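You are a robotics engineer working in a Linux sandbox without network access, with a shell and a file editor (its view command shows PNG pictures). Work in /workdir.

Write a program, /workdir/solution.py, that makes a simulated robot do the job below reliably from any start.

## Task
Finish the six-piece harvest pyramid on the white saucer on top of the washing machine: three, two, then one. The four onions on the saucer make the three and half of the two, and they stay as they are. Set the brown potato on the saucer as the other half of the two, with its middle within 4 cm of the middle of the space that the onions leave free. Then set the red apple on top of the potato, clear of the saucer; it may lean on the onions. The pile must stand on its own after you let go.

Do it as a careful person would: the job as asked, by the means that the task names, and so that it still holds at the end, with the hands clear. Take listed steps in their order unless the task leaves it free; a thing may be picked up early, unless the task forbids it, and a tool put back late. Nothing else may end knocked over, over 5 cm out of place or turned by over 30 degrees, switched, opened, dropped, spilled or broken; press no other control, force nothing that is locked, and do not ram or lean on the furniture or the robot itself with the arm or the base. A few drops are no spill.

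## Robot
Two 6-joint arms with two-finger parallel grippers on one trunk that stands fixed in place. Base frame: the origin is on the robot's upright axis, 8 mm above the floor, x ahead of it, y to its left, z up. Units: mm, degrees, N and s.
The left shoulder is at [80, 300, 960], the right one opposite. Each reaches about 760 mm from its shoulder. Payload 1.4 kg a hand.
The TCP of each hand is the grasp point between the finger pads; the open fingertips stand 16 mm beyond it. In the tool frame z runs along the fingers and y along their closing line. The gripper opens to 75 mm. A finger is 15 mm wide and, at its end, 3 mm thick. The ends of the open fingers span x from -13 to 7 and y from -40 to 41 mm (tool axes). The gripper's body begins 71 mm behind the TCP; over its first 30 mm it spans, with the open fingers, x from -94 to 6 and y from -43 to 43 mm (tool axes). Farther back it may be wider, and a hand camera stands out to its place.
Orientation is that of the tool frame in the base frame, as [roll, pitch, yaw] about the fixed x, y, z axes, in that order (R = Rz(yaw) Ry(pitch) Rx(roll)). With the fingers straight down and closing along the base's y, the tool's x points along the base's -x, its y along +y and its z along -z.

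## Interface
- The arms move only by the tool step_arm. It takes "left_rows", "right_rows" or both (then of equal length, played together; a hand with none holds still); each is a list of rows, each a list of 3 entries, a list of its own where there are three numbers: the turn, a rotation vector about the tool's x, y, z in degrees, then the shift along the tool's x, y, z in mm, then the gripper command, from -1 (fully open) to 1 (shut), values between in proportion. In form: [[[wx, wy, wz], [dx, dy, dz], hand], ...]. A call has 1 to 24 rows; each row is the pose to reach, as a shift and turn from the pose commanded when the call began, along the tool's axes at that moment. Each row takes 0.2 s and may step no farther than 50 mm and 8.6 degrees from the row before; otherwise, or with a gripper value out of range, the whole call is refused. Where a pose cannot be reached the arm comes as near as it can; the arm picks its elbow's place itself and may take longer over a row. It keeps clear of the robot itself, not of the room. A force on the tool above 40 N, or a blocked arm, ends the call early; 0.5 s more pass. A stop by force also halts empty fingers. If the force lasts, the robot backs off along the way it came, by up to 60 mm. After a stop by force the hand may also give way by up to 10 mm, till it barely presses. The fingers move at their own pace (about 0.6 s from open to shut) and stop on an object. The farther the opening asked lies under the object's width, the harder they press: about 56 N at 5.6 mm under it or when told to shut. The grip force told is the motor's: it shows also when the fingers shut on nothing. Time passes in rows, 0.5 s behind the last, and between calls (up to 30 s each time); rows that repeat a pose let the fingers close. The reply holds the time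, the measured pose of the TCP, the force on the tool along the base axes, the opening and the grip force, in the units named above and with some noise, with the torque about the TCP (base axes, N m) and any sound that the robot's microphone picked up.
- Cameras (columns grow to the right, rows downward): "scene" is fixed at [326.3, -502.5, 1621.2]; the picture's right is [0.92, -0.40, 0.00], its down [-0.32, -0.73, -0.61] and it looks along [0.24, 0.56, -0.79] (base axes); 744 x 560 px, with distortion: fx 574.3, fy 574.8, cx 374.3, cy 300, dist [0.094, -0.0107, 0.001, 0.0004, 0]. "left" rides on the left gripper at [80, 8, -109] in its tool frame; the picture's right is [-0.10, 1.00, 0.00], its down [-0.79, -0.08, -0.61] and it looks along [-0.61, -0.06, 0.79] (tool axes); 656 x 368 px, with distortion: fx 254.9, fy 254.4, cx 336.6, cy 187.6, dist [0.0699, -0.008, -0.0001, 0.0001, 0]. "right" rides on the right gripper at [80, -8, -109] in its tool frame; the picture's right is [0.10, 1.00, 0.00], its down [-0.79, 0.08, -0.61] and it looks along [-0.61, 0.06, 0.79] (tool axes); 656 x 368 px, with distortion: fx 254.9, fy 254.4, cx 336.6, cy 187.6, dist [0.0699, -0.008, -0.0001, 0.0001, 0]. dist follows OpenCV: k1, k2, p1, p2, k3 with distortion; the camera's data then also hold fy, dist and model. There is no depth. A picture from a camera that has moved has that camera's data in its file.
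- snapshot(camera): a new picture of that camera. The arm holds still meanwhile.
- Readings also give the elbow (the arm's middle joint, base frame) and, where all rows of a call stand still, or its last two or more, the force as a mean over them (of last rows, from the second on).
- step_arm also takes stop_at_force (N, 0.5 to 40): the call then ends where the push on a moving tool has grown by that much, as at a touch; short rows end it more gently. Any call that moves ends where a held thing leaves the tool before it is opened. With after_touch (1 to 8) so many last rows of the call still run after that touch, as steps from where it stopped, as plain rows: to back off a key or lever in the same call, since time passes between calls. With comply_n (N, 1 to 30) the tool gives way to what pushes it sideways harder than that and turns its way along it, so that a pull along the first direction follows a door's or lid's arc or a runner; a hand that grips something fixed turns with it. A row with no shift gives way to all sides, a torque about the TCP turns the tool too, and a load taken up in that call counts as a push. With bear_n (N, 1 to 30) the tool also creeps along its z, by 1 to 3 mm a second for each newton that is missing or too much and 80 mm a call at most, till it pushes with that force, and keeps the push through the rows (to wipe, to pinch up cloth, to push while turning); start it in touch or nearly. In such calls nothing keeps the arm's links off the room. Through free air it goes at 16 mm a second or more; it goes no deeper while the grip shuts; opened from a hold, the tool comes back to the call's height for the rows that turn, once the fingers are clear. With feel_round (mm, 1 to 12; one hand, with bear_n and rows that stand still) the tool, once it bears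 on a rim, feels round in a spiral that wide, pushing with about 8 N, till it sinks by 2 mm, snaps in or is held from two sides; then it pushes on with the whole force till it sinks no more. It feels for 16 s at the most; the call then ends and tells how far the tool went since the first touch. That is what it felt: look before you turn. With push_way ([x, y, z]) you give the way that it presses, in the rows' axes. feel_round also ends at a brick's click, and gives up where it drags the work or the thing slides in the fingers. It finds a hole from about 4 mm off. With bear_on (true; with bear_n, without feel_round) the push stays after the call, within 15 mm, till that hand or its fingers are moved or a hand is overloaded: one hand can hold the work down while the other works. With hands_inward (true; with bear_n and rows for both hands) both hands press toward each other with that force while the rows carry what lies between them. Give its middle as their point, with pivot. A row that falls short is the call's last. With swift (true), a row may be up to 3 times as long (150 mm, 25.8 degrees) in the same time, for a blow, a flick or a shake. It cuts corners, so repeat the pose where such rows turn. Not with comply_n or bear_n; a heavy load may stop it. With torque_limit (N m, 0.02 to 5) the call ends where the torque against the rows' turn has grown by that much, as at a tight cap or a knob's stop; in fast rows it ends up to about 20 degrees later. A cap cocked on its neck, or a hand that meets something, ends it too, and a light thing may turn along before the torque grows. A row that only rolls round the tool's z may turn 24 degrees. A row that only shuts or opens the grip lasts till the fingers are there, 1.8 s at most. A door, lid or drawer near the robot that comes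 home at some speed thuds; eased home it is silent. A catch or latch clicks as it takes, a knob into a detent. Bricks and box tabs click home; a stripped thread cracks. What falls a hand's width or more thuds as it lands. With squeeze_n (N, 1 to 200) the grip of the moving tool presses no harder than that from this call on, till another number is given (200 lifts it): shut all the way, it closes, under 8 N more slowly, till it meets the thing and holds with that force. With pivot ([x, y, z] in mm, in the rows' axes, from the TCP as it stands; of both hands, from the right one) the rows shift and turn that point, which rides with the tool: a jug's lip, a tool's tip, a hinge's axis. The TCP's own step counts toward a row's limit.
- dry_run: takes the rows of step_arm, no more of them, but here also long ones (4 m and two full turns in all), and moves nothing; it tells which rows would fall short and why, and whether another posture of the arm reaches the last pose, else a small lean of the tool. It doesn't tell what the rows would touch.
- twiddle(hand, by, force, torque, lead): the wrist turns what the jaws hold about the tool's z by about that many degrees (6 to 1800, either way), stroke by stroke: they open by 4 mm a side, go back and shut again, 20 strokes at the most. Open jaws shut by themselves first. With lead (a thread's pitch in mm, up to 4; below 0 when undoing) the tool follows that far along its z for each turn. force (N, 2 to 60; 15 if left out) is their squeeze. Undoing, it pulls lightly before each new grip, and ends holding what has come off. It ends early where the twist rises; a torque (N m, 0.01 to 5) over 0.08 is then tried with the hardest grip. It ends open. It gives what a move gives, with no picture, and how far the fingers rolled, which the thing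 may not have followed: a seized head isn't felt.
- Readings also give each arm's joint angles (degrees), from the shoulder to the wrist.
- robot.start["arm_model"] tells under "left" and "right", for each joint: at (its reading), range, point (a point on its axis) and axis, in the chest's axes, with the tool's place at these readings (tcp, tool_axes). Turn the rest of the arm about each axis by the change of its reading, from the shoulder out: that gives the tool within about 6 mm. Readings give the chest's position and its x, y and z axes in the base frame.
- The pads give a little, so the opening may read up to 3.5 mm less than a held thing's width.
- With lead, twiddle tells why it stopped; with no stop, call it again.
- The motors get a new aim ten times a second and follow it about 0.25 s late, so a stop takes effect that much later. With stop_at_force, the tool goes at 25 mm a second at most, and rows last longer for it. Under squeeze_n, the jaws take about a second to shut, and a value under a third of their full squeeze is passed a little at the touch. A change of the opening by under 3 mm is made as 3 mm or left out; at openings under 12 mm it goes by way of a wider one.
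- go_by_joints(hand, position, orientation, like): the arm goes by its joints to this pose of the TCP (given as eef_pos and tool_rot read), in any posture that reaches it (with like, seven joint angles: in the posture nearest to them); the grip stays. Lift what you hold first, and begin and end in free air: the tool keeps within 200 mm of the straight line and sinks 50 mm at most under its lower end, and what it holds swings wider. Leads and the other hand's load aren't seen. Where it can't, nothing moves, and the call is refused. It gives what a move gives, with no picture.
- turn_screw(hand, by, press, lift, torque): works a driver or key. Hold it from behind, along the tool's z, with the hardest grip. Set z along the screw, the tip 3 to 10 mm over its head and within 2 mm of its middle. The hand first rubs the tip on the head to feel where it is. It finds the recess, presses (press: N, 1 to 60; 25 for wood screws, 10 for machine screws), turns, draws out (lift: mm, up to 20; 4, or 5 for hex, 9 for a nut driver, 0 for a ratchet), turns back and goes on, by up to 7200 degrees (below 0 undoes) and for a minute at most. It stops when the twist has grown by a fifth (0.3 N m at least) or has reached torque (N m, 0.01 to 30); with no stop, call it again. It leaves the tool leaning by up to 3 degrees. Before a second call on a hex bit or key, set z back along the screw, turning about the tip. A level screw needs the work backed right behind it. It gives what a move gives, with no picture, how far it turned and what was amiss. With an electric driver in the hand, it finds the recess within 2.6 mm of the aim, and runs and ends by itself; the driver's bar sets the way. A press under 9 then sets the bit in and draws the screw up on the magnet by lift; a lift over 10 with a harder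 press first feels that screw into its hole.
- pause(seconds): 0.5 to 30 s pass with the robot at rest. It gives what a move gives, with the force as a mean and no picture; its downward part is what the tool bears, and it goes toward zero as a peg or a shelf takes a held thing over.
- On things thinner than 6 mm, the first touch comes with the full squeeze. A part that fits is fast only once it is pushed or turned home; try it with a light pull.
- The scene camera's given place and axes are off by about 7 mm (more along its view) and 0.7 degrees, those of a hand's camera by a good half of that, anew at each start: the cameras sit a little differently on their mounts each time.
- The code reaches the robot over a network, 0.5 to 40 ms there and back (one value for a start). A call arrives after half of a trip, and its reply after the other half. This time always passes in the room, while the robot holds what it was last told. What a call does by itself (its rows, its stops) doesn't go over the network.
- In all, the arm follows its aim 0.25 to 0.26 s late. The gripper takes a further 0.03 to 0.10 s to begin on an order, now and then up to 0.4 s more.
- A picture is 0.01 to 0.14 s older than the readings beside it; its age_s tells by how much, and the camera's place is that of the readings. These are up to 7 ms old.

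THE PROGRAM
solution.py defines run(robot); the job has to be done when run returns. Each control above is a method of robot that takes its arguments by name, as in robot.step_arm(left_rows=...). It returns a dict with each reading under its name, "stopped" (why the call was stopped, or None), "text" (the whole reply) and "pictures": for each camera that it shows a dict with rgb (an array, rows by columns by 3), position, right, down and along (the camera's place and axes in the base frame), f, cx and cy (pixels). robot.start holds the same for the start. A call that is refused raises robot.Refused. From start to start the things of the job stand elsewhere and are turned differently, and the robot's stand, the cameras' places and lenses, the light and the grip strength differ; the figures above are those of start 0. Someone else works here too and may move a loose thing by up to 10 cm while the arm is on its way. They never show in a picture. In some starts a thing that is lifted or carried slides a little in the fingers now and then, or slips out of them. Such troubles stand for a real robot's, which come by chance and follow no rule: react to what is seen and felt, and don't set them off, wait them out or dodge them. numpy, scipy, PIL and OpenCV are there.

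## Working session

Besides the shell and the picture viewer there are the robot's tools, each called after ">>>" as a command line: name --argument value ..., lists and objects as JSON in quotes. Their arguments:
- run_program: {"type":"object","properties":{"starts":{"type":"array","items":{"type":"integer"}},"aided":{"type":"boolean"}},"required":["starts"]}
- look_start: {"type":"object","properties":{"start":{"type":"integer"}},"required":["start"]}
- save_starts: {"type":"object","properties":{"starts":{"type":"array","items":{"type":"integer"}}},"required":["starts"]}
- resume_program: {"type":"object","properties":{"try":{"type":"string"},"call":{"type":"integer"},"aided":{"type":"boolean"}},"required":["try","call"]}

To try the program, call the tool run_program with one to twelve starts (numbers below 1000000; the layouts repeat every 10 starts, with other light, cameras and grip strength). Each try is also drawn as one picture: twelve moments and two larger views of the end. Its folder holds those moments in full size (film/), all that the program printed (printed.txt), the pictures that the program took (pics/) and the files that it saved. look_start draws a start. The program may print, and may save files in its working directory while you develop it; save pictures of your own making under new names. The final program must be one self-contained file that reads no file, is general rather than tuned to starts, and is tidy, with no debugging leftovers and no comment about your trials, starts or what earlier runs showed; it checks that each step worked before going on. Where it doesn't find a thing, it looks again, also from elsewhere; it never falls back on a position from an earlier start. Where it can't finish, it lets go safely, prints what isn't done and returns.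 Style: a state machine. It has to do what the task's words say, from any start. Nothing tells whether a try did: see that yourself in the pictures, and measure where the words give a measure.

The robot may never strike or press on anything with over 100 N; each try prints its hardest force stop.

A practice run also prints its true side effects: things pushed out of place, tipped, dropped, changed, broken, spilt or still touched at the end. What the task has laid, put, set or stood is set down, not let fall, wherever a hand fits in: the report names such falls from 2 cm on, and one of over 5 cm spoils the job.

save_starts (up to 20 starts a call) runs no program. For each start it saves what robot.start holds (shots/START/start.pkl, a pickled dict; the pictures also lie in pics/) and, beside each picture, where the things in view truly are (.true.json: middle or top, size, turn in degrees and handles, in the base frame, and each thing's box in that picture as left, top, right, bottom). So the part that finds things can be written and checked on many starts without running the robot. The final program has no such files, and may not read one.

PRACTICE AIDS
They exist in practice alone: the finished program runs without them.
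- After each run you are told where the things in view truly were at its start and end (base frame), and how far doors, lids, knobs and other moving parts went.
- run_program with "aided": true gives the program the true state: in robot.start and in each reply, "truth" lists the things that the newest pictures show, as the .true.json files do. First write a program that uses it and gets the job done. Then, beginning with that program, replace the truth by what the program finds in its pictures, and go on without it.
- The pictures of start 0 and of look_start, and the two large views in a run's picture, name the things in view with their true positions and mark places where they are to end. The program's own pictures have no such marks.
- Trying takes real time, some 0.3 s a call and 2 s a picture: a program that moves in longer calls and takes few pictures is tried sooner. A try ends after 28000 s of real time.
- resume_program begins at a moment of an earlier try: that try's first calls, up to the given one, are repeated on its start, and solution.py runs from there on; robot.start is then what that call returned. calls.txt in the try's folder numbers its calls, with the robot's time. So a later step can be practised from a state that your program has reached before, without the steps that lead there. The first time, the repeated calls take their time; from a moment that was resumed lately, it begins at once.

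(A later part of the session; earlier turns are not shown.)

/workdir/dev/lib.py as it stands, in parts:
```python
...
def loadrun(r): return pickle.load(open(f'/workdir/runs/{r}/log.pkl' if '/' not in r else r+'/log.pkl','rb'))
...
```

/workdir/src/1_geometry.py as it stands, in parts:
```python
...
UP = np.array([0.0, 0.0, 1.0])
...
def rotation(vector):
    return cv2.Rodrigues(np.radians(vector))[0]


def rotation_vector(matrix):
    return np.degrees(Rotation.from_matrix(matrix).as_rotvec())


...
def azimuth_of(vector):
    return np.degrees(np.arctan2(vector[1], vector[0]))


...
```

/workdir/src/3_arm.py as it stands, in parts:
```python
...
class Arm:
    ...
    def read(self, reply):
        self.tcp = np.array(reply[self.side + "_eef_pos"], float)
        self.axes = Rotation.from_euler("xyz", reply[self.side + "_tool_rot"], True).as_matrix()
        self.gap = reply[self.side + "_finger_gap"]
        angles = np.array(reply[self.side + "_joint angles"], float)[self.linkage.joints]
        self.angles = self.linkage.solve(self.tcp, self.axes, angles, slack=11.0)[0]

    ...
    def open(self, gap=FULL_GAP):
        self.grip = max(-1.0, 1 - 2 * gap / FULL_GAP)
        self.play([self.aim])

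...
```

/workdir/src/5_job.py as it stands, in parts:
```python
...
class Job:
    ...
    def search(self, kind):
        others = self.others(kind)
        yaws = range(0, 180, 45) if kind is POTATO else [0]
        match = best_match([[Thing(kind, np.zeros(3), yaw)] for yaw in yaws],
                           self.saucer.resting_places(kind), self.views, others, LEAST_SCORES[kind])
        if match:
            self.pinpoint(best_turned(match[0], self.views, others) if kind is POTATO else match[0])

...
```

View /workdir/pics/a.png

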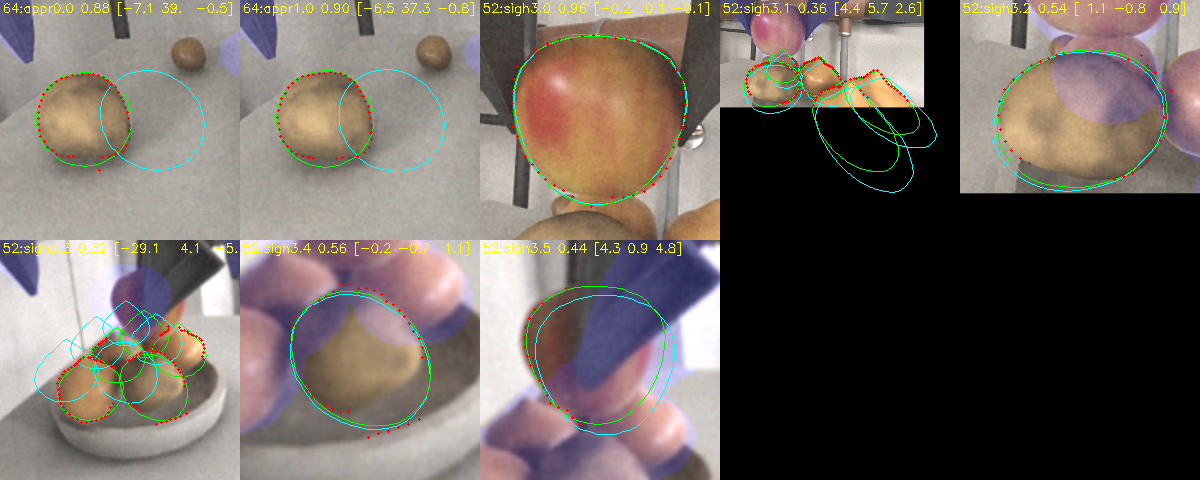

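```bash
cd /workdir && ls runs | tail -12; head -40 runs/015_start52/out.txt | cut -c1-260; cat dev/lib.py; cat dev/t4.py; cat dev/t5.py; cat dev/res.py
```

```text
013_start57
013_start58
013_start59
014_start55
015_start50
015_start52
015_start55
015_start60
015_start61
015_start62
015_start64
015_start68
[9 t8] survey 3 saucer [611.1  -9.5 877.6] apple [  82.1 -232.4   31.5] y0 potato [ 36.5 245.1  21.2] y110  TRUE p [ 39. 240.  23.] y-75 t0 a [  79. -232.   31.] y1 t0 [-1.5  0.8  3. ] [ 1.5 -1.5  1.5]
[9 t8] plan left potato tilt 55 az -54 -> -21 [559.6  23.6 900.6] True
[14 t18] approach drift [-5.9  1.4  5.6] load [0. 0. 0.] gap 74.9 q3 68  TRUE p [ 39. 240.  23.] y-75 t0 a [  79. -232.   31.] y1 t0
[18 t23] grasp drift [-5.9  1.4  5.6] load [ 2.7 -1.1  0.9] gap 51.1 q3 60  TRUE p [ 38. 240.  23.] y-75 t0 a [  79. -232.   31.] y1 t0
[20 t28] carry drift [-5.9  1.4  5.6] load [ 2.7 -1.1  0.9] gap 51.1 q3 99  TRUE p [-101.   38.  109.] y-42 t3 a [  79. -232.   31.] y1 t0
[24 t31]   sight True [-93.1  34.7 115.8] ERR [ 4.9 -4.3  3.8] drift [ -4.4 -12.6   8.2] load [ 2.3 -1.2  0.7]
[27 t33]   sight True [-67.9  38.3  71. ] ERR [ 0.1 -3.7  4. ] drift [-10.7 -14.    8.9] load [ 2.5 -1.   0.9]
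[36 t41]   touch True [ 2.6 -1.5  5.1]
[37 t41] lower drift [-10.7 -14.    8.9] load [ 2.2 -0.7  0.8] gap 51.1 q3 93  TRUE p [-48.  36.  52.] y-42 t4 a [  79. -232.   31.] y1 t0
[41 t46] release drift [-10.7 -14.    8.9] load [ 2.2 -0.7  0.8] gap 74.9 q3 105  TRUE p [-37.  43.  54.] y-41 t32 a [  79. -232.   31.] y1 t0
[46 t52] survey 3 saucer [612.6  -8.4 877.9] apple [  80.3 -229.6   31.1] y0 potato [-37.4  41.3  51.9] y150 nut [109.5 180.3  14.2] y0  TRUE p [-37.  43.  54.] y-41 t32 a [  79. -232.   31.] y1 t0 [-1.5  0.8  3. ] [ 1.5 -1.5  1.5]
[46 t52] plan right apple tilt 55 az 6 -> 33 [575.2  32.9 955.7] True
[51 t61] approach drift [ 2.8 -4.6 -9.7] load [ 2.2 -0.7  0.8] gap 74.9 q3 83  TRUE p [-37.  43.  54.] y-41 t32 a [  79. -232.   31.] y1 t0
[55 t64] grasp drift [ 2.8 -4.6 -9.7] load [ 4. -1.  4.] gap 66.7 q3 70  TRUE p [-37.  43.  54.] y-41 t32 a [  79. -232.   31.] y1 t0
[57 t70] carry drift [ 2.8 -4.6 -9.7] load [ 4. -1.  4.] gap 66.7 q3 74  TRUE p [-37.  43.  54.] y-41 t32 a [-64.  22. 137.] y29 t1
[61 t73]   sight True [-23.  -15.1  72.8] ERR [ 5.   6.9 -2.2] drift [  4.6  -1.7 -16.7] load [ 4.3 -0.9  3.9]
[64 t75]   sight True [-2.6 -2.4 63.9] ERR [ 4.4  4.6 -4.1] drift [  4.2  -3.7 -19.2] load [ 4.4 -0.7  3.9]
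[77 t86]   touch True [ 5.3  4.6 -2.6]
[79 t86]   sight True [ 2.  -1.7 48.3] ERR [-4.  10.3 -7.7] drift [  0.7 -10.2 -22. ] load [ 4.7 -0.7  4.1]
[79 t86] lower drift [  0.7 -10.2 -22. ] load [ 4.7 -0.7  4.1] gap 66.7 q3 70  TRUE p [-41.  54.  52.] y-46 t48 a [-35.  42. 108.] y29 t2
[83 t91] release drift [  0.7 -10.2 -22. ] load [ 4.7 -0.7  4.1] gap 74.9 q3 82  TRUE p [-36.  53.  52.] y-43 t48 a [-27.   8.  88.] y48 t40
[88 t97] survey 3 saucer [614.5  -4.3 878.1] potato [-38.1  52.2  55.1] y150 apple [-27.5  17.8 100.1] y0 nut [107.4 175.   14.4] y-0  TRUE p [-36.  53.  52.] y-43 t48 a [-27.   8.  88.] y48 t40 [-1.5  0.8  4.5] [ 1.5 -1.5  1.5]
[88 t97] plan left apple tilt 55 az -53 -> -26 [576.4  48.  959.2] True
[93 t105] approach drift [-0.4  4.4 22.7] load [ 4.7 -0.7  4.1] gap 74.9 q3 83  TRUE p [-36.  53.  52.] y-43 t48 a [-27.   8.  88.] y48 t40
Setback: the apple is not well in the hand
[98 t111] grasp drift [-0.4  4.4 22.7] load [-3.3 -0.6  4.5] gap 58.6 q3 73  TRUE p [-41.  62.  52.] y-27 t48 a [-22.  -4.  59.] y27 t50
[102 t115] release drift [-0.4  4.4 22.7] load [-3.3 -0.6  4.5] gap 74.9 q3 84  TRUE p [-41.  62.  52.] y-27 t48 a [-22.  -4.  59.] y27 t51
[106 t119] survey 3 saucer [615.1  -4.8 878.2] potato [-41.8  55.5  53.3] y148 apple [-43.7 -66.2  58.8] y-0 nut [-33.3   9.5  40.8] y-0  TRUE p [-41.  62.  52.] y-27 t48 a [-22.  -4.  59.] y27 t51 [-1.5  0.8  4.5] [ 1.5 -1.5  1.5]
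Setback: no hand can reach the apple
[111 t125] survey 3 saucer [616.1  -5.3 878.4] potato [-44.2  56.5  52.1] y147 nut [-43.9 -82.5  46. ] y-0  TRUE p [-41.  62.  52.] y-27 t48 a [-22.  -4.  59.] y27 t51 [-1.5  0.8  4.5] [ 1.5 -1.5  1.5]
Setback: the apple is not to be seen
[116 t131] survey 3 saucer [616.1  -5.2 878.5] potato [-45.8  57.2  50.8] y147 nut [-42.3 -84.9  43.7] y-0  TRUE p [-41.  62.  52.] y-27 t48 a [-22.  -4.  59.] y27 t51 [-1.5  0.8  4.5] [ 1.5 -1.5  1.5]
Setback: the apple is not to be seen
[121 t136] survey 3 saucer [616.1  -5.4 878.6] potato [-45.   56.9  50.9] y146 nut [-50.8 -78.   45.3] y0  TRUE p [-41.  62.  52.] y-27 t48 a [-22.  -4.  59.] y27 t51 [-1.5  0.8  4.5] [ 1.5 -1.5  1.5]
Setback: the apple is not to be seen
Not done: the apple is not on the potato. Last trouble: the apple is not to be seen.
import pickle,json,time,sys,glob
exec(''.join(open(f).read() for f in sorted(glob.glob('/workdir/src/[1-5]*.py'))))
np.set_printoptions(precision=1,suppress=True,linewidth=200)
KINDS={k.name:k for k in (APPLE,POTATO,ONION,NUT)}
class Replay:
    Refused=KeyError
    def __init__(s,log,i): s.log=log; s.start=log[0][2]; s.i=i
    def snapshot(s,camera):
        for j in range(s.i,len(s.log)):
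            if s.log[j][0]=='snapshot' and s.log[j][1]['camera']==camera: return s.log[j][2]
    def step_arm(s,**k): raise RuntimeError('move')
def restore(log,mark):
    name,i,d=mark; d=pickle.loads(d); j=Job(Replay(log,i)); T=lambda t:Thing(KINDS[t[0]],t[1],t[2])
    if d['onions']: j.saucer=Saucer([T(t) for t in d['onions']])
    j.things={KINDS[t[0]]:T(t) for t in d['things']}; j.load=d['load']
    for a,v in zip(j.arms,d['arms']): vars(a).update(v)
    t=d['transfer']
    if t: j.transfer=Transfer(j.arms[t[0]=='right'],T(t[1]),*t[2:])
    j.truth=d['truth']; return j
def loadrun(r): return pickle.load(open(f'/workdir/runs/{r}/log.pkl' if '/' not in r else r+'/log.pkl','rb'))
FITS=[]
_i=View.__init__
def _init(s,p,*a,**k): _i(s,p,*a,**k); s.rgb=np.asarray(p['rgb'])
View.__init__=_init
_f=View.fit; _e=View.edges
def _edges(s,*a,**k): r=_e(s,*a,**k); s.last.append(r[1]); return r
def _fit(s,group,others,*a,**k):
    s.last=[]; r=_f(s,group,others,*a,**k)
    FITS.append(dict(v=s,first=[s.outline(t) for t in group],final=[s.outline(t) for t in moved(group,r.shift,r.turn)] if r else [],edges=s.last[-len(group):],r=r,group=group,clear=s.clear_of(others,length(middle_of(group)-s.eye)),eye=s.eye.copy())); return r
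View.fit=_fit; View.edges=_edges
def tile(f,tag='',size=240,layer=None):
    v=f['v']; P=np.vstack(f['first']+f['final']); c=(P.max(0)+P.min(0))/2; h=(P.max(0)-P.min(0)).max()*.6+12; k=size/2/h
    if v.rgb.shape[0]<400: k=-k
    M=np.array([[k,0,size/2-k*c[0]],[0,k,size/2-k*c[1]]]); src=cv2.convertScaleAbs(v.rgb[...,::-1],alpha=1.5)
    if layer: src=cv2.cvtColor(np.uint8(np.clip(layer(v),0,1)*255),cv2.COLOR_GRAY2BGR)
    src[...,0]=np.where(f['clear']<.5,np.minimum(255,src[...,0]+45.),src[...,0])
    im=cv2.warpAffine(src,M,(size,size)); T=lambda p:np.int32((p*k+M[:,2]).round())
    for l in f['first']: cv2.polylines(im,[T(l)],True,(255,255,0),1)
    for l in f['final']: cv2.polylines(im,[T(l)],True,(0,255,0),1)
    for e in f['edges']:
        for p in T(e): cv2.circle(im,tuple(map(int,p)),1,(0,0,255),-1)
    cv2.putText(im,tag+(f" {f['r'].share:.2f} {f['r'].shift}" if f['r'] else ' None'),(2,12),0,.42,(0,255,255)); return im
def sheet(ims,n=6):
    while len(ims)%n: ims.append(ims[0]*0)
    cv2.imwrite('/workdir/pics/a.png',np.vstack([np.hstack(ims[i:i+n]) for i in range(0,len(ims),n)]))
class Follow:
    """replays the logged calls in order"""
    Refused=KeyError
    def __init__(s,log,i,job): s.log=log; s.start=log[0][2]; s.i=i; s.job=job
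    def snapshot(s,camera):
        while not(s.log[s.i][0]=='snapshot' and s.log[s.i][1]['camera']==camera):
            if s.log[s.i][0]=='step_arm':
                for a in s.job.arms:
                    if a.side+'_rows' in s.log[s.i][1]: a.read(s.log[s.i][2])
            s.i+=1
        s.i+=1; return s.log[s.i-1][2]
    def step_arm(s,**k):
        if s.i<len(s.log) and s.log[s.i][0]=='step_arm': s.i+=1
        return [e for e in s.log[:s.i] if e[0]!='snapshot'][-1][2]
def replay(log,mark):
    j=restore(log,mark); j.robot=Follow(log,mark[1],j)
    for a in j.arms: a.robot=j.robot
    FITS.clear(); return j,getattr(j,mark[0])(*[10.]*(mark[0]=='sight_goal'))
exec(open('dev/lib.py').read())
log,marks=loadrun(sys.argv[1]); side=sys.argv[2]; L=Linkage(log[0][2],side); L.low[2]=10
for i in range(int(sys.argv[3]),int(sys.argv[4])):
    n,kw,r=log[i]
    if n!='step_arm': continue
    p=np.array(r[side+'_eef_pos']); R=Rotation.from_euler('xyz',r[side+'_tool_rot'],True).as_matrix(); q=np.array(r[side+'_joint angles'])[L.joints]
    if 'p0' in dir(): print(i,'cmd',R@kw[side+'_rows'][-1][1],'went',p-p0,'dq',q-q0,'F',r[side+'_contact_force'],'T',r[side+'_wrist_torque'],[t['centre'] for t in r.get('truth',[]) if t['name']==sys.argv[5]])
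    p0=p;q0=q
exec(open('dev/lib.py').read())
for run in sorted(glob.glob('runs/'+sys.argv[1]+'*')):
    log,marks=loadrun(run)
    for k,(name,i0,d) in enumerate(marks):
        if name!='lower': continue
        d=pickle.loads(d); side=d['transfer'][0]; thing=d['transfer'][1][0]
        if len(sys.argv)>2 and thing!=sys.argv[2] or not d['transfer'][-1]: continue
        out=[]; rest={'apple':91,'potato':37}[thing]; t0=np.degrees(np.arccos(-d['transfer'][4][2,2]))
        i=i0
        while i<len(log) and len(out)<40:
            n,kw,r=log[i]; i+=1
            if n!='step_arm' or side+'_rows' not in kw: continue
            R=Rotation.from_euler('xyz',r[side+'_tool_rot'],True).as_matrix(); T={t['name']:t for t in r['truth']}
            rows=kw[side+'_rows']; z=r[side+'_eef_pos'][2]
            out.append(f"{(R@rows[-1][1])[2]:.0f}:{T[thing]['centre'][2]-d['truth']['pot saucer']['centre'][2]-rest:.0f}/{np.degrees(np.arccos(-R[2,2]))-t0:.1f}" if thing in T else '?')
            if rows[-1][2]<1: out[-1]+=f' OPEN dz {z-zl:.1f}'; break
            if len(rows)>2 and len(out)>4: break
            zl=z
        print(run[-2:],thing[0],' '.join(out))
import sys,glob,re
for f in sorted(glob.glob('/workdir/runs/'+sys.argv[1]+'*/out.txt')):
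    t=open(f).read(); L=t.strip().split('\n')
    errs=[re.search(r'ERR (\[.*?\])',l).group(1) for l in L if 'ERR' in l]
    print(f.split('/')[-2],[l for l in L if not l.startswith('[') and 'stands' not in l], 'OK' if 'stands' in t else 'FAIL', *[re.sub(r' \[.*','',l.split('plan ')[1])+';' for l in L if ' plan ' in l], *errs[1:2],*errs[-2:-1])
```

```bash
cd /workdir && cat > dev/t6.py <<'E'
exec(open('dev/lib.py').read())
log,marks=loadrun(sys.argv[1]); 
for i in range(int(sys.argv[2]),int(sys.argv[3])):
    n,kw,r=log[i]
    T={t['name']:t for t in r.get('truth',[])}
    print(i,n[:4],*[f"{k[:3]}{k[-1]} {np.array(t['centre']).astype(int).tolist()} y{t['yaw']:.0f} t{t['tilt']}" for k,t in T.items() if any(s in k for s in sys.argv[4:])])
E
python3 dev/t6.py 015_start52 34 43 potato onion saucer; python3 dev/t6.py 015_start52 63 84 potato apple; python3 dev/t4.py 015_start52 right 63 80 apple; python3 dev/t5.py 015
```

```text
34 step poto [566, 34, 905] y-42 t3 potr [615, -2, 867] y6 t0 onin [639, -61, 908] y6 t0
35 step poto [567, 34, 905] y-41 t3 potr [615, -2, 867] y6 t0 onin [639, -61, 908] y6 t0
36 step poto [567, 34, 905] y-42 t4 potr [615, -2, 867] y6 t0 onin [639, -61, 908] y6 t0
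37 snap poto [567, 34, 905] y-42 t4 potr [615, -2, 867] y6 t0 onin [639, -61, 908] y6 t0
38 step poto [567, 33, 904] y-42 t0 potr [615, -2, 867] y6 t0 onin [639, -61, 908] y6 t0
39 step poto [570, 39, 907] y-36 t15 potr [615, -2, 867] y6 t0 onin [639, -61, 909] y6 t0
40 step poto [578, 41, 907] y-41 t32 potr [615, -2, 867] y6 t0 onin [639, -61, 908] y6 t0
41 step poto [578, 41, 907] y-41 t32 potr [615, -2, 867] y6 t0 onin [639, -61, 908] y6 t0
42 step poto [578, 41, 907] y-41 t32 potr [615, -2, 867] y6 t0 onin [629, 63, 908] y-1 t0
63 snap poto [578, 41, 907] y-41 t32 appe [571, 34, 975] y29 t0
64 snap poto [578, 41, 907] y-41 t32 appe [571, 34, 975] y29 t0
65 step poto [578, 41, 907] y-41 t32 appe [576, 37, 976] y29 t0
66 step poto [578, 41, 907] y-41 t32 appe [576, 34, 970] y29 t1
67 step poto [578, 41, 907] y-41 t32 appe [574, 35, 974] y29 t1
68 step poto [578, 41, 907] y-41 t32 appe [576, 35, 975] y29 t0
69 step poto [578, 41, 907] y-41 t32 appe [574, 34, 970] y29 t1
70 step poto [578, 41, 907] y-41 t32 appe [575, 35, 971] y29 t0
71 step poto [578, 41, 907] y-41 t32 appe [575, 36, 971] y29 t0
72 step poto [578, 41, 907] y-41 t32 appe [574, 35, 964] y29 t0
73 step poto [578, 41, 907] y-42 t33 appe [575, 35, 964] y29 t0
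74 step poto [578, 41, 907] y-42 t33 appe [575, 35, 965] y29 t0
75 step poto [579, 42, 907] y-43 t35 appe [577, 36, 963] y29 t1
76 step poto [581, 43, 906] y-44 t40 appe [580, 38, 962] y29 t2
77 step poto [574, 52, 905] y-46 t48 appe [581, 40, 961] y29 t2
78 snap poto [574, 52, 905] y-46 t48 appe [581, 40, 961] y29 t2
79 snap poto [574, 52, 905] y-46 t48 appe [580, 40, 961] y29 t2
80 step poto [575, 52, 905] y-46 t48 appe [582, 39, 960] y29 t2
81 step poto [575, 52, 905] y-46 t48 appe [583, 38, 960] y29 t3
82 step poto [579, 51, 905] y-43 t48 appe [588, 6, 941] y48 t40
83 step poto [579, 51, 905] y-43 t48 appe [588, 6, 941] y48 t40
66 cmd [ 0.7 -5.5  9.9] went [ 1.1 -3.8 -4.6] dq [-0.2 -0.1  1.  -0.5  0.5  0. ] F [8.0, 6.2, -0.7] T [0.02, -0.03, 0.02] [[576.0, 34.0, 970.0]]
67 cmd [-3.6  5.3  9.4] went [-2.3  1.7  3.8] dq [ 0.1 -0.3 -0.5  0.7 -0.5  0.1] F [0.5, -0.1, -4.3] T [-0.05, -0.04, 0.0] [[574.0, 35.0, 974.0]]
68 cmd [ 1.2 -1.5 -6.7] went [1.4 0.9 1.6] dq [ 0.1 -0.1  0.5 -0.9  0.3  0. ] F [11.6, 7.3, -0.3] T [-0.03, 0.1, 0.05] [[576.0, 35.0, 975.0]]
69 cmd [-0.6 -1.2 -2.5] went [-1.1 -2.5 -5.3] dq [-0.2 -0.2  1.2 -0.7  0.   0. ] F [6.6, 5.2, -0.3] T [-0.05, 0.07, 0.02] [[574.0, 34.0, 970.0]]
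70 cmd [ -0.1   2.4 -16.1] went [ 0.2  2.  -1.1] dq [ 0.1  0.1  0.2 -0.5 -0.1  0.2] F [-3.6, -2.5, -0.7] T [-0.07, 0.0, 0.0] [[575.0, 35.0, 971.0]]
71 cmd [ 0.3 -0.7 -2.5] went [0.5 0.4 0.4] dq [ 0.   0.   0.1 -0.3 -0.2 -0.1] F [1.3, 1.0, 0.5] T [0.0, 0.01, -0.01] [[575.0, 36.0, 971.0]]
72 cmd [-0.3 -1.1 -2.5] went [-1.  -1.7 -6.8] dq [-0.1  0.   1.2 -0.7 -0.1  0. ] F [1.7, 1.5, -0.5] T [-0.04, 0.04, -0.02] [[574.0, 35.0, 964.0]]
73 cmd [ 1.5 -0.6 -2.5] went [ 0.9  0.5 -0.3] dq [ 0.1  0.   0.2 -0.5  0.4 -0.1] F [-3.9, -1.7, -2.2] T [0.07, 0.04, 0.04] [[575.0, 35.0, 964.0]]
74 cmd [-0.1  0.1 -2.5] went [0.6 0.4 0.8] dq [ 0.   0.   0.  -0.3  0.   0.1] F [0.2, 0.7, 0.4] T [0.0, 0.05, -0.01] [[575.0, 35.0, 965.0]]
75 cmd [-0.7 -0.3 -2.5] went [ 1.1  1.1 -1.2] dq [ 0.   0.   0.6 -1.2  0.   0. ] F [4.0, 2.0, 0.6] T [0.02, 0.07, 0.02] [[577.0, 36.0, 963.0]]
76 cmd [-1.8 -1.4 -2.5] went [ 3.1  1.7 -0.9] dq [ 0.   0.   1.2 -2.5  0.   0. ] F [5.4, 4.3, 0.1] T [0.04, 0.05, 0.03] [[580.0, 38.0, 962.0]]
77 cmd [6.4 5.4 8.8] went [ 0.5  1.6 -0.5] dq [ 0.   0.   0.6 -1.  -0.3  0. ] F [7.4, 4.8, 0.3] T [-0.08, 0.12, 0.04] [[581.0, 40.0, 961.0]]
50 p -14:15/0.1 -7:7/-0.3 -2:7/-0.3 -3:4/-0.5 -2:1/0.3 -3:1/1.0 -3:1/1.8 7:1/1.7 0:0/1.8 OPEN dz 0.0
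50 a -1:15/-0.4 -7:15/-0.1 -2:9/-0.4 -2:6/-0.2 -2:3/0.0 -2:1/0.3 -2:1/1.0 -3:1/1.7 6:1/2.0 0:0/2.8 OPEN dz 2.8
52 p -9:9/0.0 -9:5/0.1 -3:5/0.3 -2:2/0.2 -3:1/0.1 -2:1/0.5 -2:1/0.9 -2:1/1.5 7:1/1.6 0:0/2.3 OPEN dz 2.2
52 a 2:18/-0.0 10:12/-0.3 9:16/-0.3 -7:17/0.4 -2:12/0.0 -16:13/0.2 -2:13/0.4 -2:6/-0.1 -3:6/0.2 -2:7/0.4 -2:5/1.0 -3:4/2.4 9:3/2.9 0:2/2.8 OPEN dz -1.0
55 p -6:17/0.4 4:8/-0.6 11:13/0.3 -3:14/0.4 -2:13/0.3 -2:14/0.6 -2:10/0.5 -18:6/-0.5 -0:3/0.2 -9:1/0.1 -2:0/0.4 -2:0/0.6 -3:0/1.7 5:0/2.1 0:0/2.1 OPEN dz -0.2
55 a -9:14/0.2 -2:11/-0.1 -2:8/-0.3 11:0/-0.3 -2:0/0.3 -2:0/0.7 -2:0/1.2 -2:0/1.5 10:0/1.6 0:0/1.7 OPEN dz 0.3
60 p -12:16/0.0 7:10/-0.1 -2:5/-0.6 -2:2/0.0 -16:2/0.5 2:2/0.0 -3:2/0.0 -2:2/0.0 -2:2/0.4 -2:2/1.2 8:2/1.0 0:0/1.3 OPEN dz 0.8
60 a 0:15/-0.3 7:5/-0.6 -2:4/0.0 -2:2/-0.2 -2:1/0.6 -2:1/1.1 -2:1/1.4 7:1/1.5 0:0/3.7 OPEN dz 9.9
61 p -19:12/-0.6 5:17/0.4 6:2/-1.2 16:19/0.1 -0:21/0.9 -2:18/0.8 -19:12/-0.4 -0:13/0.0 -3:14/0.3 -2:13/0.8 -2:7/0.5 -5:1/-0.4 -7:1/-0.1 -3:1/0.1 -3:1/0.3 -2:1/1.0 -3:1/2.6 16:1/3.1 0:0/3.1 OPEN dz 0.1
61 a -2:14/0.0 -7:9/0.0 -2:7/-0.4 -2:1/0.0 -2:0/-0.0 -2:0/0.7 -2:1/1.5 7:1/1.5 0:0/1.9 OPEN dz 1.3
62 p -12:10/0.1 1:9/0.1 -7:9/0.1 -2:6/0.0 -2:3/-0.3 -2:1/0.1 -3:0/0.3 -2:0/0.7 -2:1/1.3 7:1/1.6 0:0/2.3 OPEN dz 2.2
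62 a 1:16/-0.4 7:11/0.0 -2:5/-0.7 -2:1/0.1 -16:0/0.4 2:0/0.3 -2:0/0.2 -2:0/0.3 -2:0/0.8 -2:0/1.7 8:0/1.8 0:0/2.2 OPEN dz 2.4
68 p -12:10/0.2 -8:7/-0.5 5:8/-0.2 -2:6/0.3 -2:1/-0.0 -3:1/0.0 -3:1/0.1 -3:0/0.1 -2:0/0.5 -2:0/1.3 6:0/1.3 0:0/1.7 OPEN dz 0.9
68 a 1:13/-0.1 -7:0/-0.3 12:0/0.0 -3:0/0.1 -3:0/0.4 -2:0/0.6 -2:0/1.2 -1:0/1.1 0:0/1.4 OPEN dz 1.5
```

```bash
cd /workdir && cat > dev/t7.py <<'E'
import re,glob,sys
for f in sorted(glob.glob('runs/01[1-9]*/out.txt')):
    L=open(f).read().split('\n'); out=[]
    on=False
    for l in L:
        if ' plan ' in l: 
            on='potato' in l
            if on: out.append(l.split('plan ')[1].split('[')[0])
        elif on and 'TRUE' in l and re.search(r'\] (approach|grasp|carry|lower|release)',l):
            m=re.search(r'TRUE p (\[.*?\]) y(\S+) t(\S+)',l); st=l.split()[2]
            out.append(f"{st[:2]} y{m[2]} t{m[3]}"+(' '+re.sub(r'[ .]+',' ',m[1]) if st in('lower','release') else '')+(' '+re.search(r'load \[.*?\]',l)[0] if st=='grasp' else ''))
    print(f[5:16],*out)
E
python3 dev/t7.py
```

```text
011_start30 left potato tilt 51 az -11 -> -29  ap y-22 t0 gr y-22 t0 load [ 7.9 -0.6  3.6] ca y-39 t1 lo y-40 t2 [-53 39 72 ] lo y-41 t1 [-49 37 77 ] lo y-41 t1 [-50 40 51 ] re y-41 t0 [-49 40 51 ]
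011_start31 left potato tilt 51 az -9 -> -18  ap y-26 t0 gr y-25 t0 load [ 3.4 -0.2  5.9] ca y-35 t1 lo y-34 t0 [-51 36 82 ] lo y-34 t1 [-49 38 80 ] lo y-34 t3 [-48 40 52 ] re y-33 t0 [-46 40 51 ]
011_start32 left potato tilt 40 az 2 -> -19  ap y-75 t0 gr y-70 t0 load [ 5.  -0.5  3.9] re y-70 t0 [ 41 237 23 ] left potato tilt 40 az -14 -> -19  ap y-70 t0 gr y-70 t0 load [3.4 0.9 5.1] re y-70 t0 [ 41 237 23 ] left potato tilt 40 az -6 -> -19  ap y-70 t0 gr y-64 t0 load [4.8 1.9 3.8] re y-64 t0 [ 44 233 23 ] left potato tilt 40 az -15 -> -19  ap y-64 t0 gr y-62 t0 load [ 5.7 -1.5  4.1] re y-62 t0 [ 50 229 23 ] left potato tilt 46 az -39 -> -19  ap y-62 t0 gr y-62 t0 load [ 5.  -1.8  5.1] re y-60 t0 [ 50 229 23 ] left potato tilt 46 az -31 -> -19  ap y-60 t0 gr y-56 t0 load [ 1.8 -0.   5.6] ca y-46 t2 lo y-42 t2 [-48 39 51 ] re y-43 t0 [-47 38 51 ]
011_start34 left potato tilt 46 az 37 -> -18  ap y45 t0 gr y45 t0 load [ 3.1 -1.   2. ] ca y-10 t0 lo y-10 t1 [-52 40 77 ] ca y45 t1 lo y46 t1 [-24 204 23 ] re y40 t0 [-27 204 23 ] left potato tilt 46 az 38 -> -18  ap y40 t0 gr y41 t0 load [ 4.7 -0.9  4.5] ca y-15 t1 lo y-16 t1 [-54 43 66 ] lo y-15 t2 [-52 42 73 ] lo y-15 t2 [-55 37 73 ] lo y-15 t2 [-48 44 78 ] lo y-14 t8 [-45 54 53 ] ca y41 t4 lo y43 t2 [-16 215 23 ] re y40 t0 [-18 216 23 ]
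011_start35 left potato tilt 46 az -1 -> -20  ap y179 t0 gr y179 t0 load [0.7 1.1 3.2] ca y160 t1 lo y160 t0 [-50 37 51 ] re y160 t0 [-50 36 51 ] left potato tilt 51 az -31 -> -28  ap y170 t0 left potato tilt 51 az -30 -> -28  ap y170 t0 left potato tilt 51 az -22 -> -28  ap y170 t0 left potato tilt 51 az -30 -> -28  ap y170 t0 left potato tilt 51 az -30 -> -28  ap y170 t0
011_start36 left potato tilt 40 az 21 -> -34  ap y12 t0 gr y11 t0 load [ 2.7 -0.9  4.1] ca y-43 t1 lo y-43 t1 [-44 43 52 ] re y-44 t0 [-43 43 51 ]
011_start37 left potato tilt 55 az 20 -> -29  ap y-118 t0 gr y-125 t1 load [5.7 3.3 4.8] ca y-173 t3 lo y-174 t3 [-28 30 71 ] lo y-174 t2 [-31 34 71 ] lo y-174 t2 [-25 30 76 ] lo y-174 t1 [-26 29 51 ] re y-174 t0 [-26 30 51 ]
011_start38 left potato tilt 55 az -5 -> -15  ap y-10 t0 gr y-10 t0 load [ 4.2 -0.5  5.9] re y-10 t0 [ 20 246 23 ] left potato tilt 55 az -5 -> -15  ap y-10 t0 gr y-10 t0 load [-2.8 -0.3  2.1] re y-10 t0 [ 19 245 23 ] left potato tilt 55 az 3 -> -15  ap y-10 t0 gr y-10 t0 load [1.6 0.6 4.3] ca y-28 t1 lo y-28 t2 [-59 36 57 ] lo y-27 t2 [-53 36 72 ] lo y-27 t1 [-52 36 70 ] lo y-28 t1 [-54 36 70 ] lo y-28 t1 [-56 37 70 ] lo y-28 t1 [-52 35 75 ] lo y-28 t1 [-51 35 70 ] ca y-10 t1 lo y-10 t0 [ 14 240 23 ] re y-10 t0 [ 14 241 23 ]
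011_start39 left potato tilt 40 az 52 -> -27  ap y-114 t0 gr y-111 t0 load [ 0.1 -0.1  3.2] re y-111 t0 [-99 174 23 ] right potato tilt 55 az 69 -> -7  ap y-111 t0 right potato tilt 55 az 69 -> -7  ap y-111 t0 right potato tilt 55 az 69 -> -7  ap y-111 t0 left potato tilt 40 az 52 -> -27  ap y-111 t0 gr y-110 t0 load [-0.6  0.8  4. ] re y-110 t0 [-101 175 23 ] right potato tilt 55 az 69 -> -7  ap y-110 t0 right potato tilt 55 az 69 -> -7  ap y-110 t0
012_start40 left potato tilt 46 az -12 -> -21  ap y-22 t0 gr y-22 t0 load [4.3 0.7 4.1] ca y-35 t1 lo y-35 t4 [-49 38 52 ] re y-34 t0 [-47 38 51 ]
012_start41 left potato tilt 55 az -11 -> -18  ap y-26 t0 gr y-25 t0 load [5.  0.2 1.3] ca y-33 t0 lo y-33 t3 [-52 35 52 ] re y-32 t0 [-51 35 51 ]
012_start42 left potato tilt 51 az -45 -> -19  ap y-75 t0 gr y-65 t0 load [ 3.3 -0.2  2.4] ca y-39 t2 lo y-38 t2 [-48 39 63 ] lo y-38 t2 [-45 36 71 ] lo y-38 t2 [-46 38 64 ] lo y-38 t5 [-45 36 52 ] re y-37 t0 [-43 36 51 ]
012_start43 left potato tilt 40 az -47 -> -22  ap y-48 t0 gr y-49 t0 load [ 1.  -0.9  6.3] ca y-25 t4 lo y-24 t4 [-49 34 52 ] re y-25 t0 [-49 32 51 ]
012_start44 left potato tilt 46 az 35 -> -20  ap y45 t0 gr y45 t0 load [ 2.8 -0.3  4.6] ca y-9 t1 lo y-10 t0 [-53 36 51 ] re y-10 t0 [-53 36 51 ]
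012_start45 left potato tilt 51 az -4 -> -22  ap y179 t0 gr y180 t0 load [-4.   0.7  3.5] ca y165 t1 lo y165 t3 [-46 33 52 ] re y164 t0 [-45 32 51 ]
012_start46 left potato tilt 40 az 12 -> -27  ap y12 t0 gr y12 t0 load [2.4 0.  3.1] ca y-27 t1 lo y-27 t1 [-41 44 51 ] re y-28 t0 [-41 44 51 ]
012_start47 left potato tilt 55 az 29 -> -28  ap y-118 t0 gr y-120 t0 load [3.3 1.1 2.8] ca y-176 t3 lo y-178 t1 [-39 35 51 ] re y-180 t0 [-39 35 51 ]
012_start48 left potato tilt 55 az 3 -> -24  ap y-10 t0 gr y-10 t0 load [-6.4 -0.  -0.1] ca y-37 t0 lo y-40 t4 [-58 38 51 ] re y-45 t48 [-75 27 52 ] left potato tilt 55 az -33 -> -24  ap y-45 t48 gr y-45 t48 load [ 4.3 -2.8  5.6] ca y-37 t49 lo y-36 t50 [-50 34 52 ] re y-36 t48 [-50 33 52 ]
012_start49 right potato tilt 58 az 67 -> -8  ap y-114 t0 gr y-114 t0 load [-0.3  0.6  5.5] ca y171 t1 lo y171 t2 [-50 37 74 ] lo y170 t1 [-36 35 51 ] re y-180 t0 [-39 33 51 ]
013_start50 left potato tilt 46 az -9 -> -20  ap y-22 t0 gr y-23 t0 load [ 3.9 -0.5  4.7] ca y-34 t1 lo y-34 t1 [-52 36 52 ] re y-33 t0 [-52 36 51 ]
013_start51 left potato tilt 55 az -10 -> -18  ap y-26 t0 gr y-26 t0 load [3.2 0.1 1.7] ca y-34 t0 lo y-34 t0 [-53 34 51 ] re y-34 t0 [-53 34 51 ]
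013_start52 left potato tilt 51 az -46 -> -21  ap y-75 t0 gr y-66 t0 load [ 2.1 -0.7  3.3] ca y-42 t3 lo y-41 t3 [-47 34 52 ] re y-42 t0 [-47 32 51 ]
013_start53 left potato tilt 40 az -45 -> -20  ap y-48 t0 gr y-48 t0 load [-2.1 -1.   5.7] ca y-24 t3 lo y-23 t3 [-47 39 52 ] re y-24 t0 [-47 38 51 ]
013_start54 left potato tilt 46 az 36 -> -20  ap y45 t0 gr y45 t0 load [ 1.7 -0.1  6.4] ca y-10 t1 lo y-10 t1 [-53 38 51 ] re y-10 t0 [-53 38 51 ]
013_start55 left potato tilt 51 az -10 -> -29  ap y179 t0 gr y-179 t0 load [3.5 1.1 1.7] ca y163 t0 lo y163 t0 [-44 34 51 ] re y159 t48 [-58 19 52 ]
013_start56 left potato tilt 40 az 14 -> -35  ap y12 t0 gr y12 t0 load [ 4.4 -0.1  6.1] ca y-36 t1 lo y-36 t1 [-44 45 51 ] re y-36 t0 [-43 45 51 ]
013_start57 left potato tilt 55 az 30 -> -35  ap y-118 t0 gr y-120 t0 load [2.8 0.8 2.2] ca y176 t4 ca y167 t1 lo y167 t0 [-47 40 51 ] re y167 t0 [-46 39 51 ]
013_start58 left potato tilt 55 az 6 -> -21  ap y-10 t0 gr y-12 t0 load [-5.9  0.1 -0.4] ca y-38 t1 lo y-38 t1 [-51 35 52 ] re y-38 t0 [-51 35 51 ]
013_start59 left potato tilt 40 az 51 -> -19  ap y-114 t0 gr y-113 t0 load [-1.8  1.5  2.9] ca y178 t1 lo y178 t2 [-47 35 52 ] re y178 t0 [-47 35 51 ]
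015_start50 left potato tilt 46 az -10 -> -20  ap y-22 t0 gr y-23 t0 load [ 5.3 -0.1  4.7] ca y-34 t1 lo y-35 t3 [-50 34 53 ] re y-35 t0 [-50 34 51 ]
015_start52 left potato tilt 55 az -54 -> -21  ap y-75 t0 gr y-75 t0 load [ 2.7 -1.1  0.9] ca y-42 t3 lo y-42 t4 [-48 36 52 ] re y-41 t32 [-37 43 54 ]
015_start55 left potato tilt 51 az -2 -> -29  ap y179 t0 gr y179 t0 load [-2.   0.4 -0. ] ca y154 t0 lo y153 t0 [-52 37 51 ] re y153 t0 [-52 37 51 ]
015_start60 left potato tilt 46 az -9 -> -19  ap y-22 t0 gr y-22 t0 load [2.9 0.5 5. ] ca y-34 t5 lo y-35 t5 [-50 34 53 ] re y-34 t0 [-49 33 51 ]
015_start61 left potato tilt 55 az -24 -> -17  ap y-26 t0 gr y-26 t0 load [ 2.5 -1.3  4.8] ca y-20 t1 lo y-20 t1 [-46 34 52 ] re y-20 t0 [-46 34 51 ]
015_start62 left potato tilt 55 az -55 -> -21  ap y-75 t0 gr y-75 t0 load [-0.6 -1.5  2.3] ca y-42 t2 lo y-41 t4 [-47 36 52 ] re y-35 t0 [-45 37 51 ]
015_start64 left potato tilt 46 az 32 -> -23  ap y45 t0 left potato tilt 46 az 32 -> -23  ap y45 t0 left potato tilt 46 az 32 -> -23  ap y45 t0 left potato tilt 46 az 32 -> -23  ap y45 t0 left potato tilt 46 az 32 -> -23  ap y45 t0 left potato tilt 46 az 32 -> -23  ap y45 t0 left potato tilt 46 az 32 -> -23  ap y45 t0
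015_start68 left potato tilt 46 az -1 -> -21  ap y-10 t0 gr y-10 t0 load [ 0.5 -0.8  3.9] ca y-31 t0 lo y-31 t1 [-48 38 51 ] re y-30 t0 [-48 38 51 ]
```

```bash
cd /workdir && cat > dev/t8.py <<'E'
exec(open('dev/lib.py').read())
for run in sorted(sum((glob.glob('runs/'+a+'*') for a in sys.argv[2:]),[])):
    log,marks=loadrun(run)
    for k,(name,i0,d) in enumerate(marks):
        if name!='release': continue
        d=pickle.loads(d); side=d['transfer'][0]; thing=d['transfer'][1][0]
        if thing!=sys.argv[1] or not d['transfer'][-1]: continue
        out=[]; r0=[e for e in log[:i0] if e[0]=='step_arm'][-1][2]
        p0=np.array(r0[side+'_eef_pos']); R0=Rotation.from_euler('xyz',r0[side+'_tool_rot'],True).as_matrix(); H=rotation(azimuth_of(R0[:,2])*UP)
        c0=np.array(d['truth'][thing]['centre'])
        f=lambda v:'('+','.join(f'{x:.0f}' for x in v)+')'
        for n,kw,r in log[i0:i0+3]:
            R=Rotation.from_euler('xyz',r[side+'_tool_rot'],True).as_matrix(); T={t['name']:t for t in r['truth']}.get(thing)
            out.append(f"gap {r[side+'_finger_gap']:.1f} hand {f((r[side+'_eef_pos']-p0)@H)} rot {f(rotation_vector(R@R0.T)@H)} obj {f((T['centre']-c0)@H)} t{T['tilt']} |")
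        print(run[5:8],run[-2:],f"g{r0[side+'_finger_gap']:.1f}",*out)
E
python3 dev/t8.py potato 012 013 015
```

```text
012 40 g50.0 gap 62.0 hand (0,1,1) rot (0,-0,0) obj (2,1,-1) t0 | gap 62.0 hand (-62,-1,24) rot (0,-0,0) obj (2,1,-1) t0 | gap 75.0 hand (-62,-1,24) rot (0,-0,0) obj (2,1,-1) t0 |
012 41 g49.8 gap 61.8 hand (0,0,0) rot (-0,-0,-0) obj (1,0,-1) t0 | gap 61.8 hand (-59,-0,26) rot (-0,2,-0) obj (1,0,-1) t0 | gap 75.0 hand (-59,1,26) rot (-0,2,-0) obj (1,0,-1) t0 |
012 42 g50.0 gap 62.0 hand (-3,1,-5) rot (0,1,0) obj (2,1,-1) t0 | gap 62.0 hand (-54,1,36) rot (0,1,-0) obj (2,1,-1) t0 | gap 75.0 hand (-56,1,34) rot (0,1,-0) obj (2,1,-1) t0 |
012 43 g51.8 gap 64.1 hand (-3,2,-4) rot (0,1,0) obj (1,-2,-1) t0 | gap 64.1 hand (-46,2,44) rot (0,1,-0) obj (1,-2,-1) t0 | gap 74.9 hand (-47,2,43) rot (0,1,0) obj (1,-2,-1) t0 |
012 44 g50.4 gap 62.6 hand (-3,-0,-4) rot (0,1,0) obj (0,0,0) t0 | gap 62.6 hand (-51,-1,35) rot (-0,1,0) obj (0,0,0) t0 | gap 74.5 hand (-53,-1,34) rot (-0,1,0) obj (0,0,0) t0 |
012 45 g51.3 gap 63.2 hand (0,-1,0) rot (0,-0,-0) obj (1,-1,-1) t0 | gap 63.2 hand (-57,1,28) rot (0,2,0) obj (1,-1,-1) t0 | gap 75.0 hand (-57,2,28) rot (0,2,0) obj (1,-1,-1) t0 |
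012 46 g51.9 gap 63.8 hand (0,1,0) rot (0,-0,0) obj (0,0,0) t0 | gap 63.8 hand (-45,2,41) rot (0,1,0) obj (0,0,0) t0 | gap 74.8 hand (-44,3,40) rot (0,1,0) obj (0,0,0) t0 |
012 47 g56.3 gap 68.1 hand (-4,1,-8) rot (0,1,-0) obj (0,0,0) t0 | gap 68.1 hand (-56,1,29) rot (1,1,-0) obj (0,0,0) t0 | gap 75.1 hand (-57,1,28) rot (0,1,0) obj (0,0,0) t0 |
012 48 g50.5 gap 62.4 hand (-0,0,-0) rot (0,0,-0) obj (1,1,0) t0 | gap 62.4 hand (-53,-0,32) rot (-0,0,0) obj (-11,-17,1) t48 | gap 74.6 hand (-53,0,32) rot (-0,0,0) obj (-11,-17,1) t48 |
012 48 g48.2 gap 60.1 hand (-0,-0,0) rot (-0,-0,-0) obj (0,-1,0) t48 | gap 60.1 hand (-52,1,36) rot (-0,-0,0) obj (0,-1,0) t48 | gap 74.9 hand (-52,0,36) rot (-0,-0,0) obj (0,-1,0) t48 |
012 49 g51.8 gap 63.8 hand (-3,-4,-6) rot (-1,1,-0) obj (-0,1,0) t0 | gap 63.8 hand (-53,-6,27) rot (-2,1,0) obj (-3,-2,0) t0 | gap 74.9 hand (-54,-8,26) rot (-2,2,-0) obj (-3,-2,0) t0 |
013 50 g50.0 gap 67.2 hand (0,0,-0) rot (-0,-0,-0) obj (0,0,-1) t0 | gap 67.2 hand (-46,-0,41) rot (0,0,0) obj (0,0,-1) t0 | gap 74.9 hand (-46,-0,40) rot (0,0,-0) obj (0,0,-1) t0 |
013 51 g50.2 gap 67.2 hand (0,0,-0) rot (-0,-0,0) obj (0,0,0) t0 | gap 67.2 hand (-46,-0,31) rot (-0,-1,0) obj (0,0,0) t0 | gap 75.0 hand (-46,0,31) rot (-0,-1,0) obj (0,0,0) t0 |
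013 52 g50.9 gap 67.7 hand (-0,-0,-0) rot (0,0,0) obj (1,-2,-1) t0 | gap 67.7 hand (-49,-0,38) rot (0,0,0) obj (1,-2,-1) t0 | gap 74.9 hand (-51,0,36) rot (-0,0,-0) obj (1,-2,-1) t0 |
013 53 g51.8 gap 68.8 hand (0,-0,0) rot (0,0,0) obj (0,-1,-1) t0 | gap 68.8 hand (-38,1,48) rot (-0,-1,-0) obj (0,-1,-1) t0 | gap 75.0 hand (-40,2,47) rot (-0,0,0) obj (0,-1,-1) t0 |
013 54 g50.9 gap 68.0 hand (-1,0,-1) rot (0,0,-0) obj (0,0,0) t0 | gap 68.0 hand (-48,0,43) rot (0,0,0) obj (0,0,0) t0 | gap 74.9 hand (-48,0,42) rot (0,0,0) obj (0,0,0) t0 |
013 55 g50.2 gap 67.3 hand (0,-0,0) rot (0,0,0) obj (-1,-5,3) t12 | gap 67.3 hand (-51,-0,34) rot (-0,1,0) obj (-0,-16,2) t41 | gap 74.9 hand (-51,0,33) rot (-0,1,0) obj (-5,-20,1) t48 |
013 56 g51.9 gap 68.8 hand (0,-0,0) rot (0,-0,-0) obj (1,1,0) t0 | gap 68.8 hand (-44,0,42) rot (0,0,-0) obj (1,1,0) t0 | gap 74.9 hand (-44,1,42) rot (0,0,0) obj (1,1,0) t0 |
013 57 g51.6 gap 68.7 hand (-1,-1,-3) rot (0,0,-0) obj (1,-0,0) t0 | gap 68.7 hand (-53,-1,34) rot (0,0,-0) obj (1,-0,0) t0 | gap 74.8 hand (-54,-0,32) rot (0,1,0) obj (1,-0,0) t0 |
013 58 g50.5 gap 67.5 hand (0,-0,0) rot (-0,-0,-0) obj (0,0,-1) t0 | gap 67.5 hand (-53,1,32) rot (-0,0,0) obj (0,0,-1) t0 | gap 74.5 hand (-53,1,32) rot (-0,0,0) obj (0,0,-1) t0 |
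013 59 g49.9 gap 66.9 hand (0,0,0) rot (-0,-0,0) obj (0,0,-1) t0 | gap 66.9 hand (-44,1,44) rot (-0,1,0) obj (0,0,-1) t0 | gap 74.9 hand (-45,2,44) rot (-0,1,0) obj (0,0,-1) t0 |
015 50 g50.0 gap 56.0 hand (0,1,0) rot (0,-0,0) obj (0,0,-2) t0 | gap 66.8 hand (4,1,2) rot (-0,-1,0) obj (0,0,-2) t0 | gap 66.8 hand (-42,2,47) rot (-0,-1,0) obj (0,0,-2) t0 |
015 52 g51.1 gap 56.2 hand (2,-0,2) rot (-0,-1,0) obj (0,-1,-1) t0 | gap 68.2 hand (3,-0,3) rot (-0,-1,-0) obj (1,6,2) t15 | gap 68.2 hand (-45,-1,40) rot (0,-1,-1) obj (8,11,2) t32 |
015 55 g51.7 gap 57.8 hand (-0,-0,-0) rot (-0,0,0) obj (0,0,0) t0 | gap 68.8 hand (-0,-0,-0) rot (-0,0,0) obj (0,0,0) t0 | gap 68.8 hand (-47,0,39) rot (0,-0,0) obj (0,0,0) t0 |
015 60 g50.0 gap 55.1 hand (1,-0,1) rot (0,-0,0) obj (1,-1,-2) t0 | gap 67.0 hand (1,-0,1) rot (0,-0,0) obj (1,-1,-2) t0 | gap 67.0 hand (-41,-2,45) rot (-0,-1,0) obj (1,-1,-2) t0 |
015 61 g51.9 gap 56.8 hand (0,0,0) rot (-0,0,0) obj (0,0,-1) t0 | gap 68.9 hand (0,0,0) rot (-0,0,0) obj (0,0,-1) t0 | gap 68.9 hand (-50,0,45) rot (-0,-1,0) obj (0,0,-1) t0 |
015 62 g50.6 gap 55.7 hand (2,-0,2) rot (-0,-1,0) obj (1,-1,-1) t0 | gap 67.6 hand (3,-0,3) rot (-0,-1,0) obj (1,6,1) t14 | gap 67.6 hand (-45,2,41) rot (-0,-2,-0) obj (2,2,-1) t0 |
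015 68 g52.2 gap 57.2 hand (1,0,1) rot (-0,-0,-0) obj (0,0,0) t0 | gap 69.2 hand (3,-0,2) rot (0,-1,-0) obj (0,0,0) t0 | gap 69.2 hand (-39,1,49) rot (-0,-2,-0) obj (0,0,0) t0 |
```

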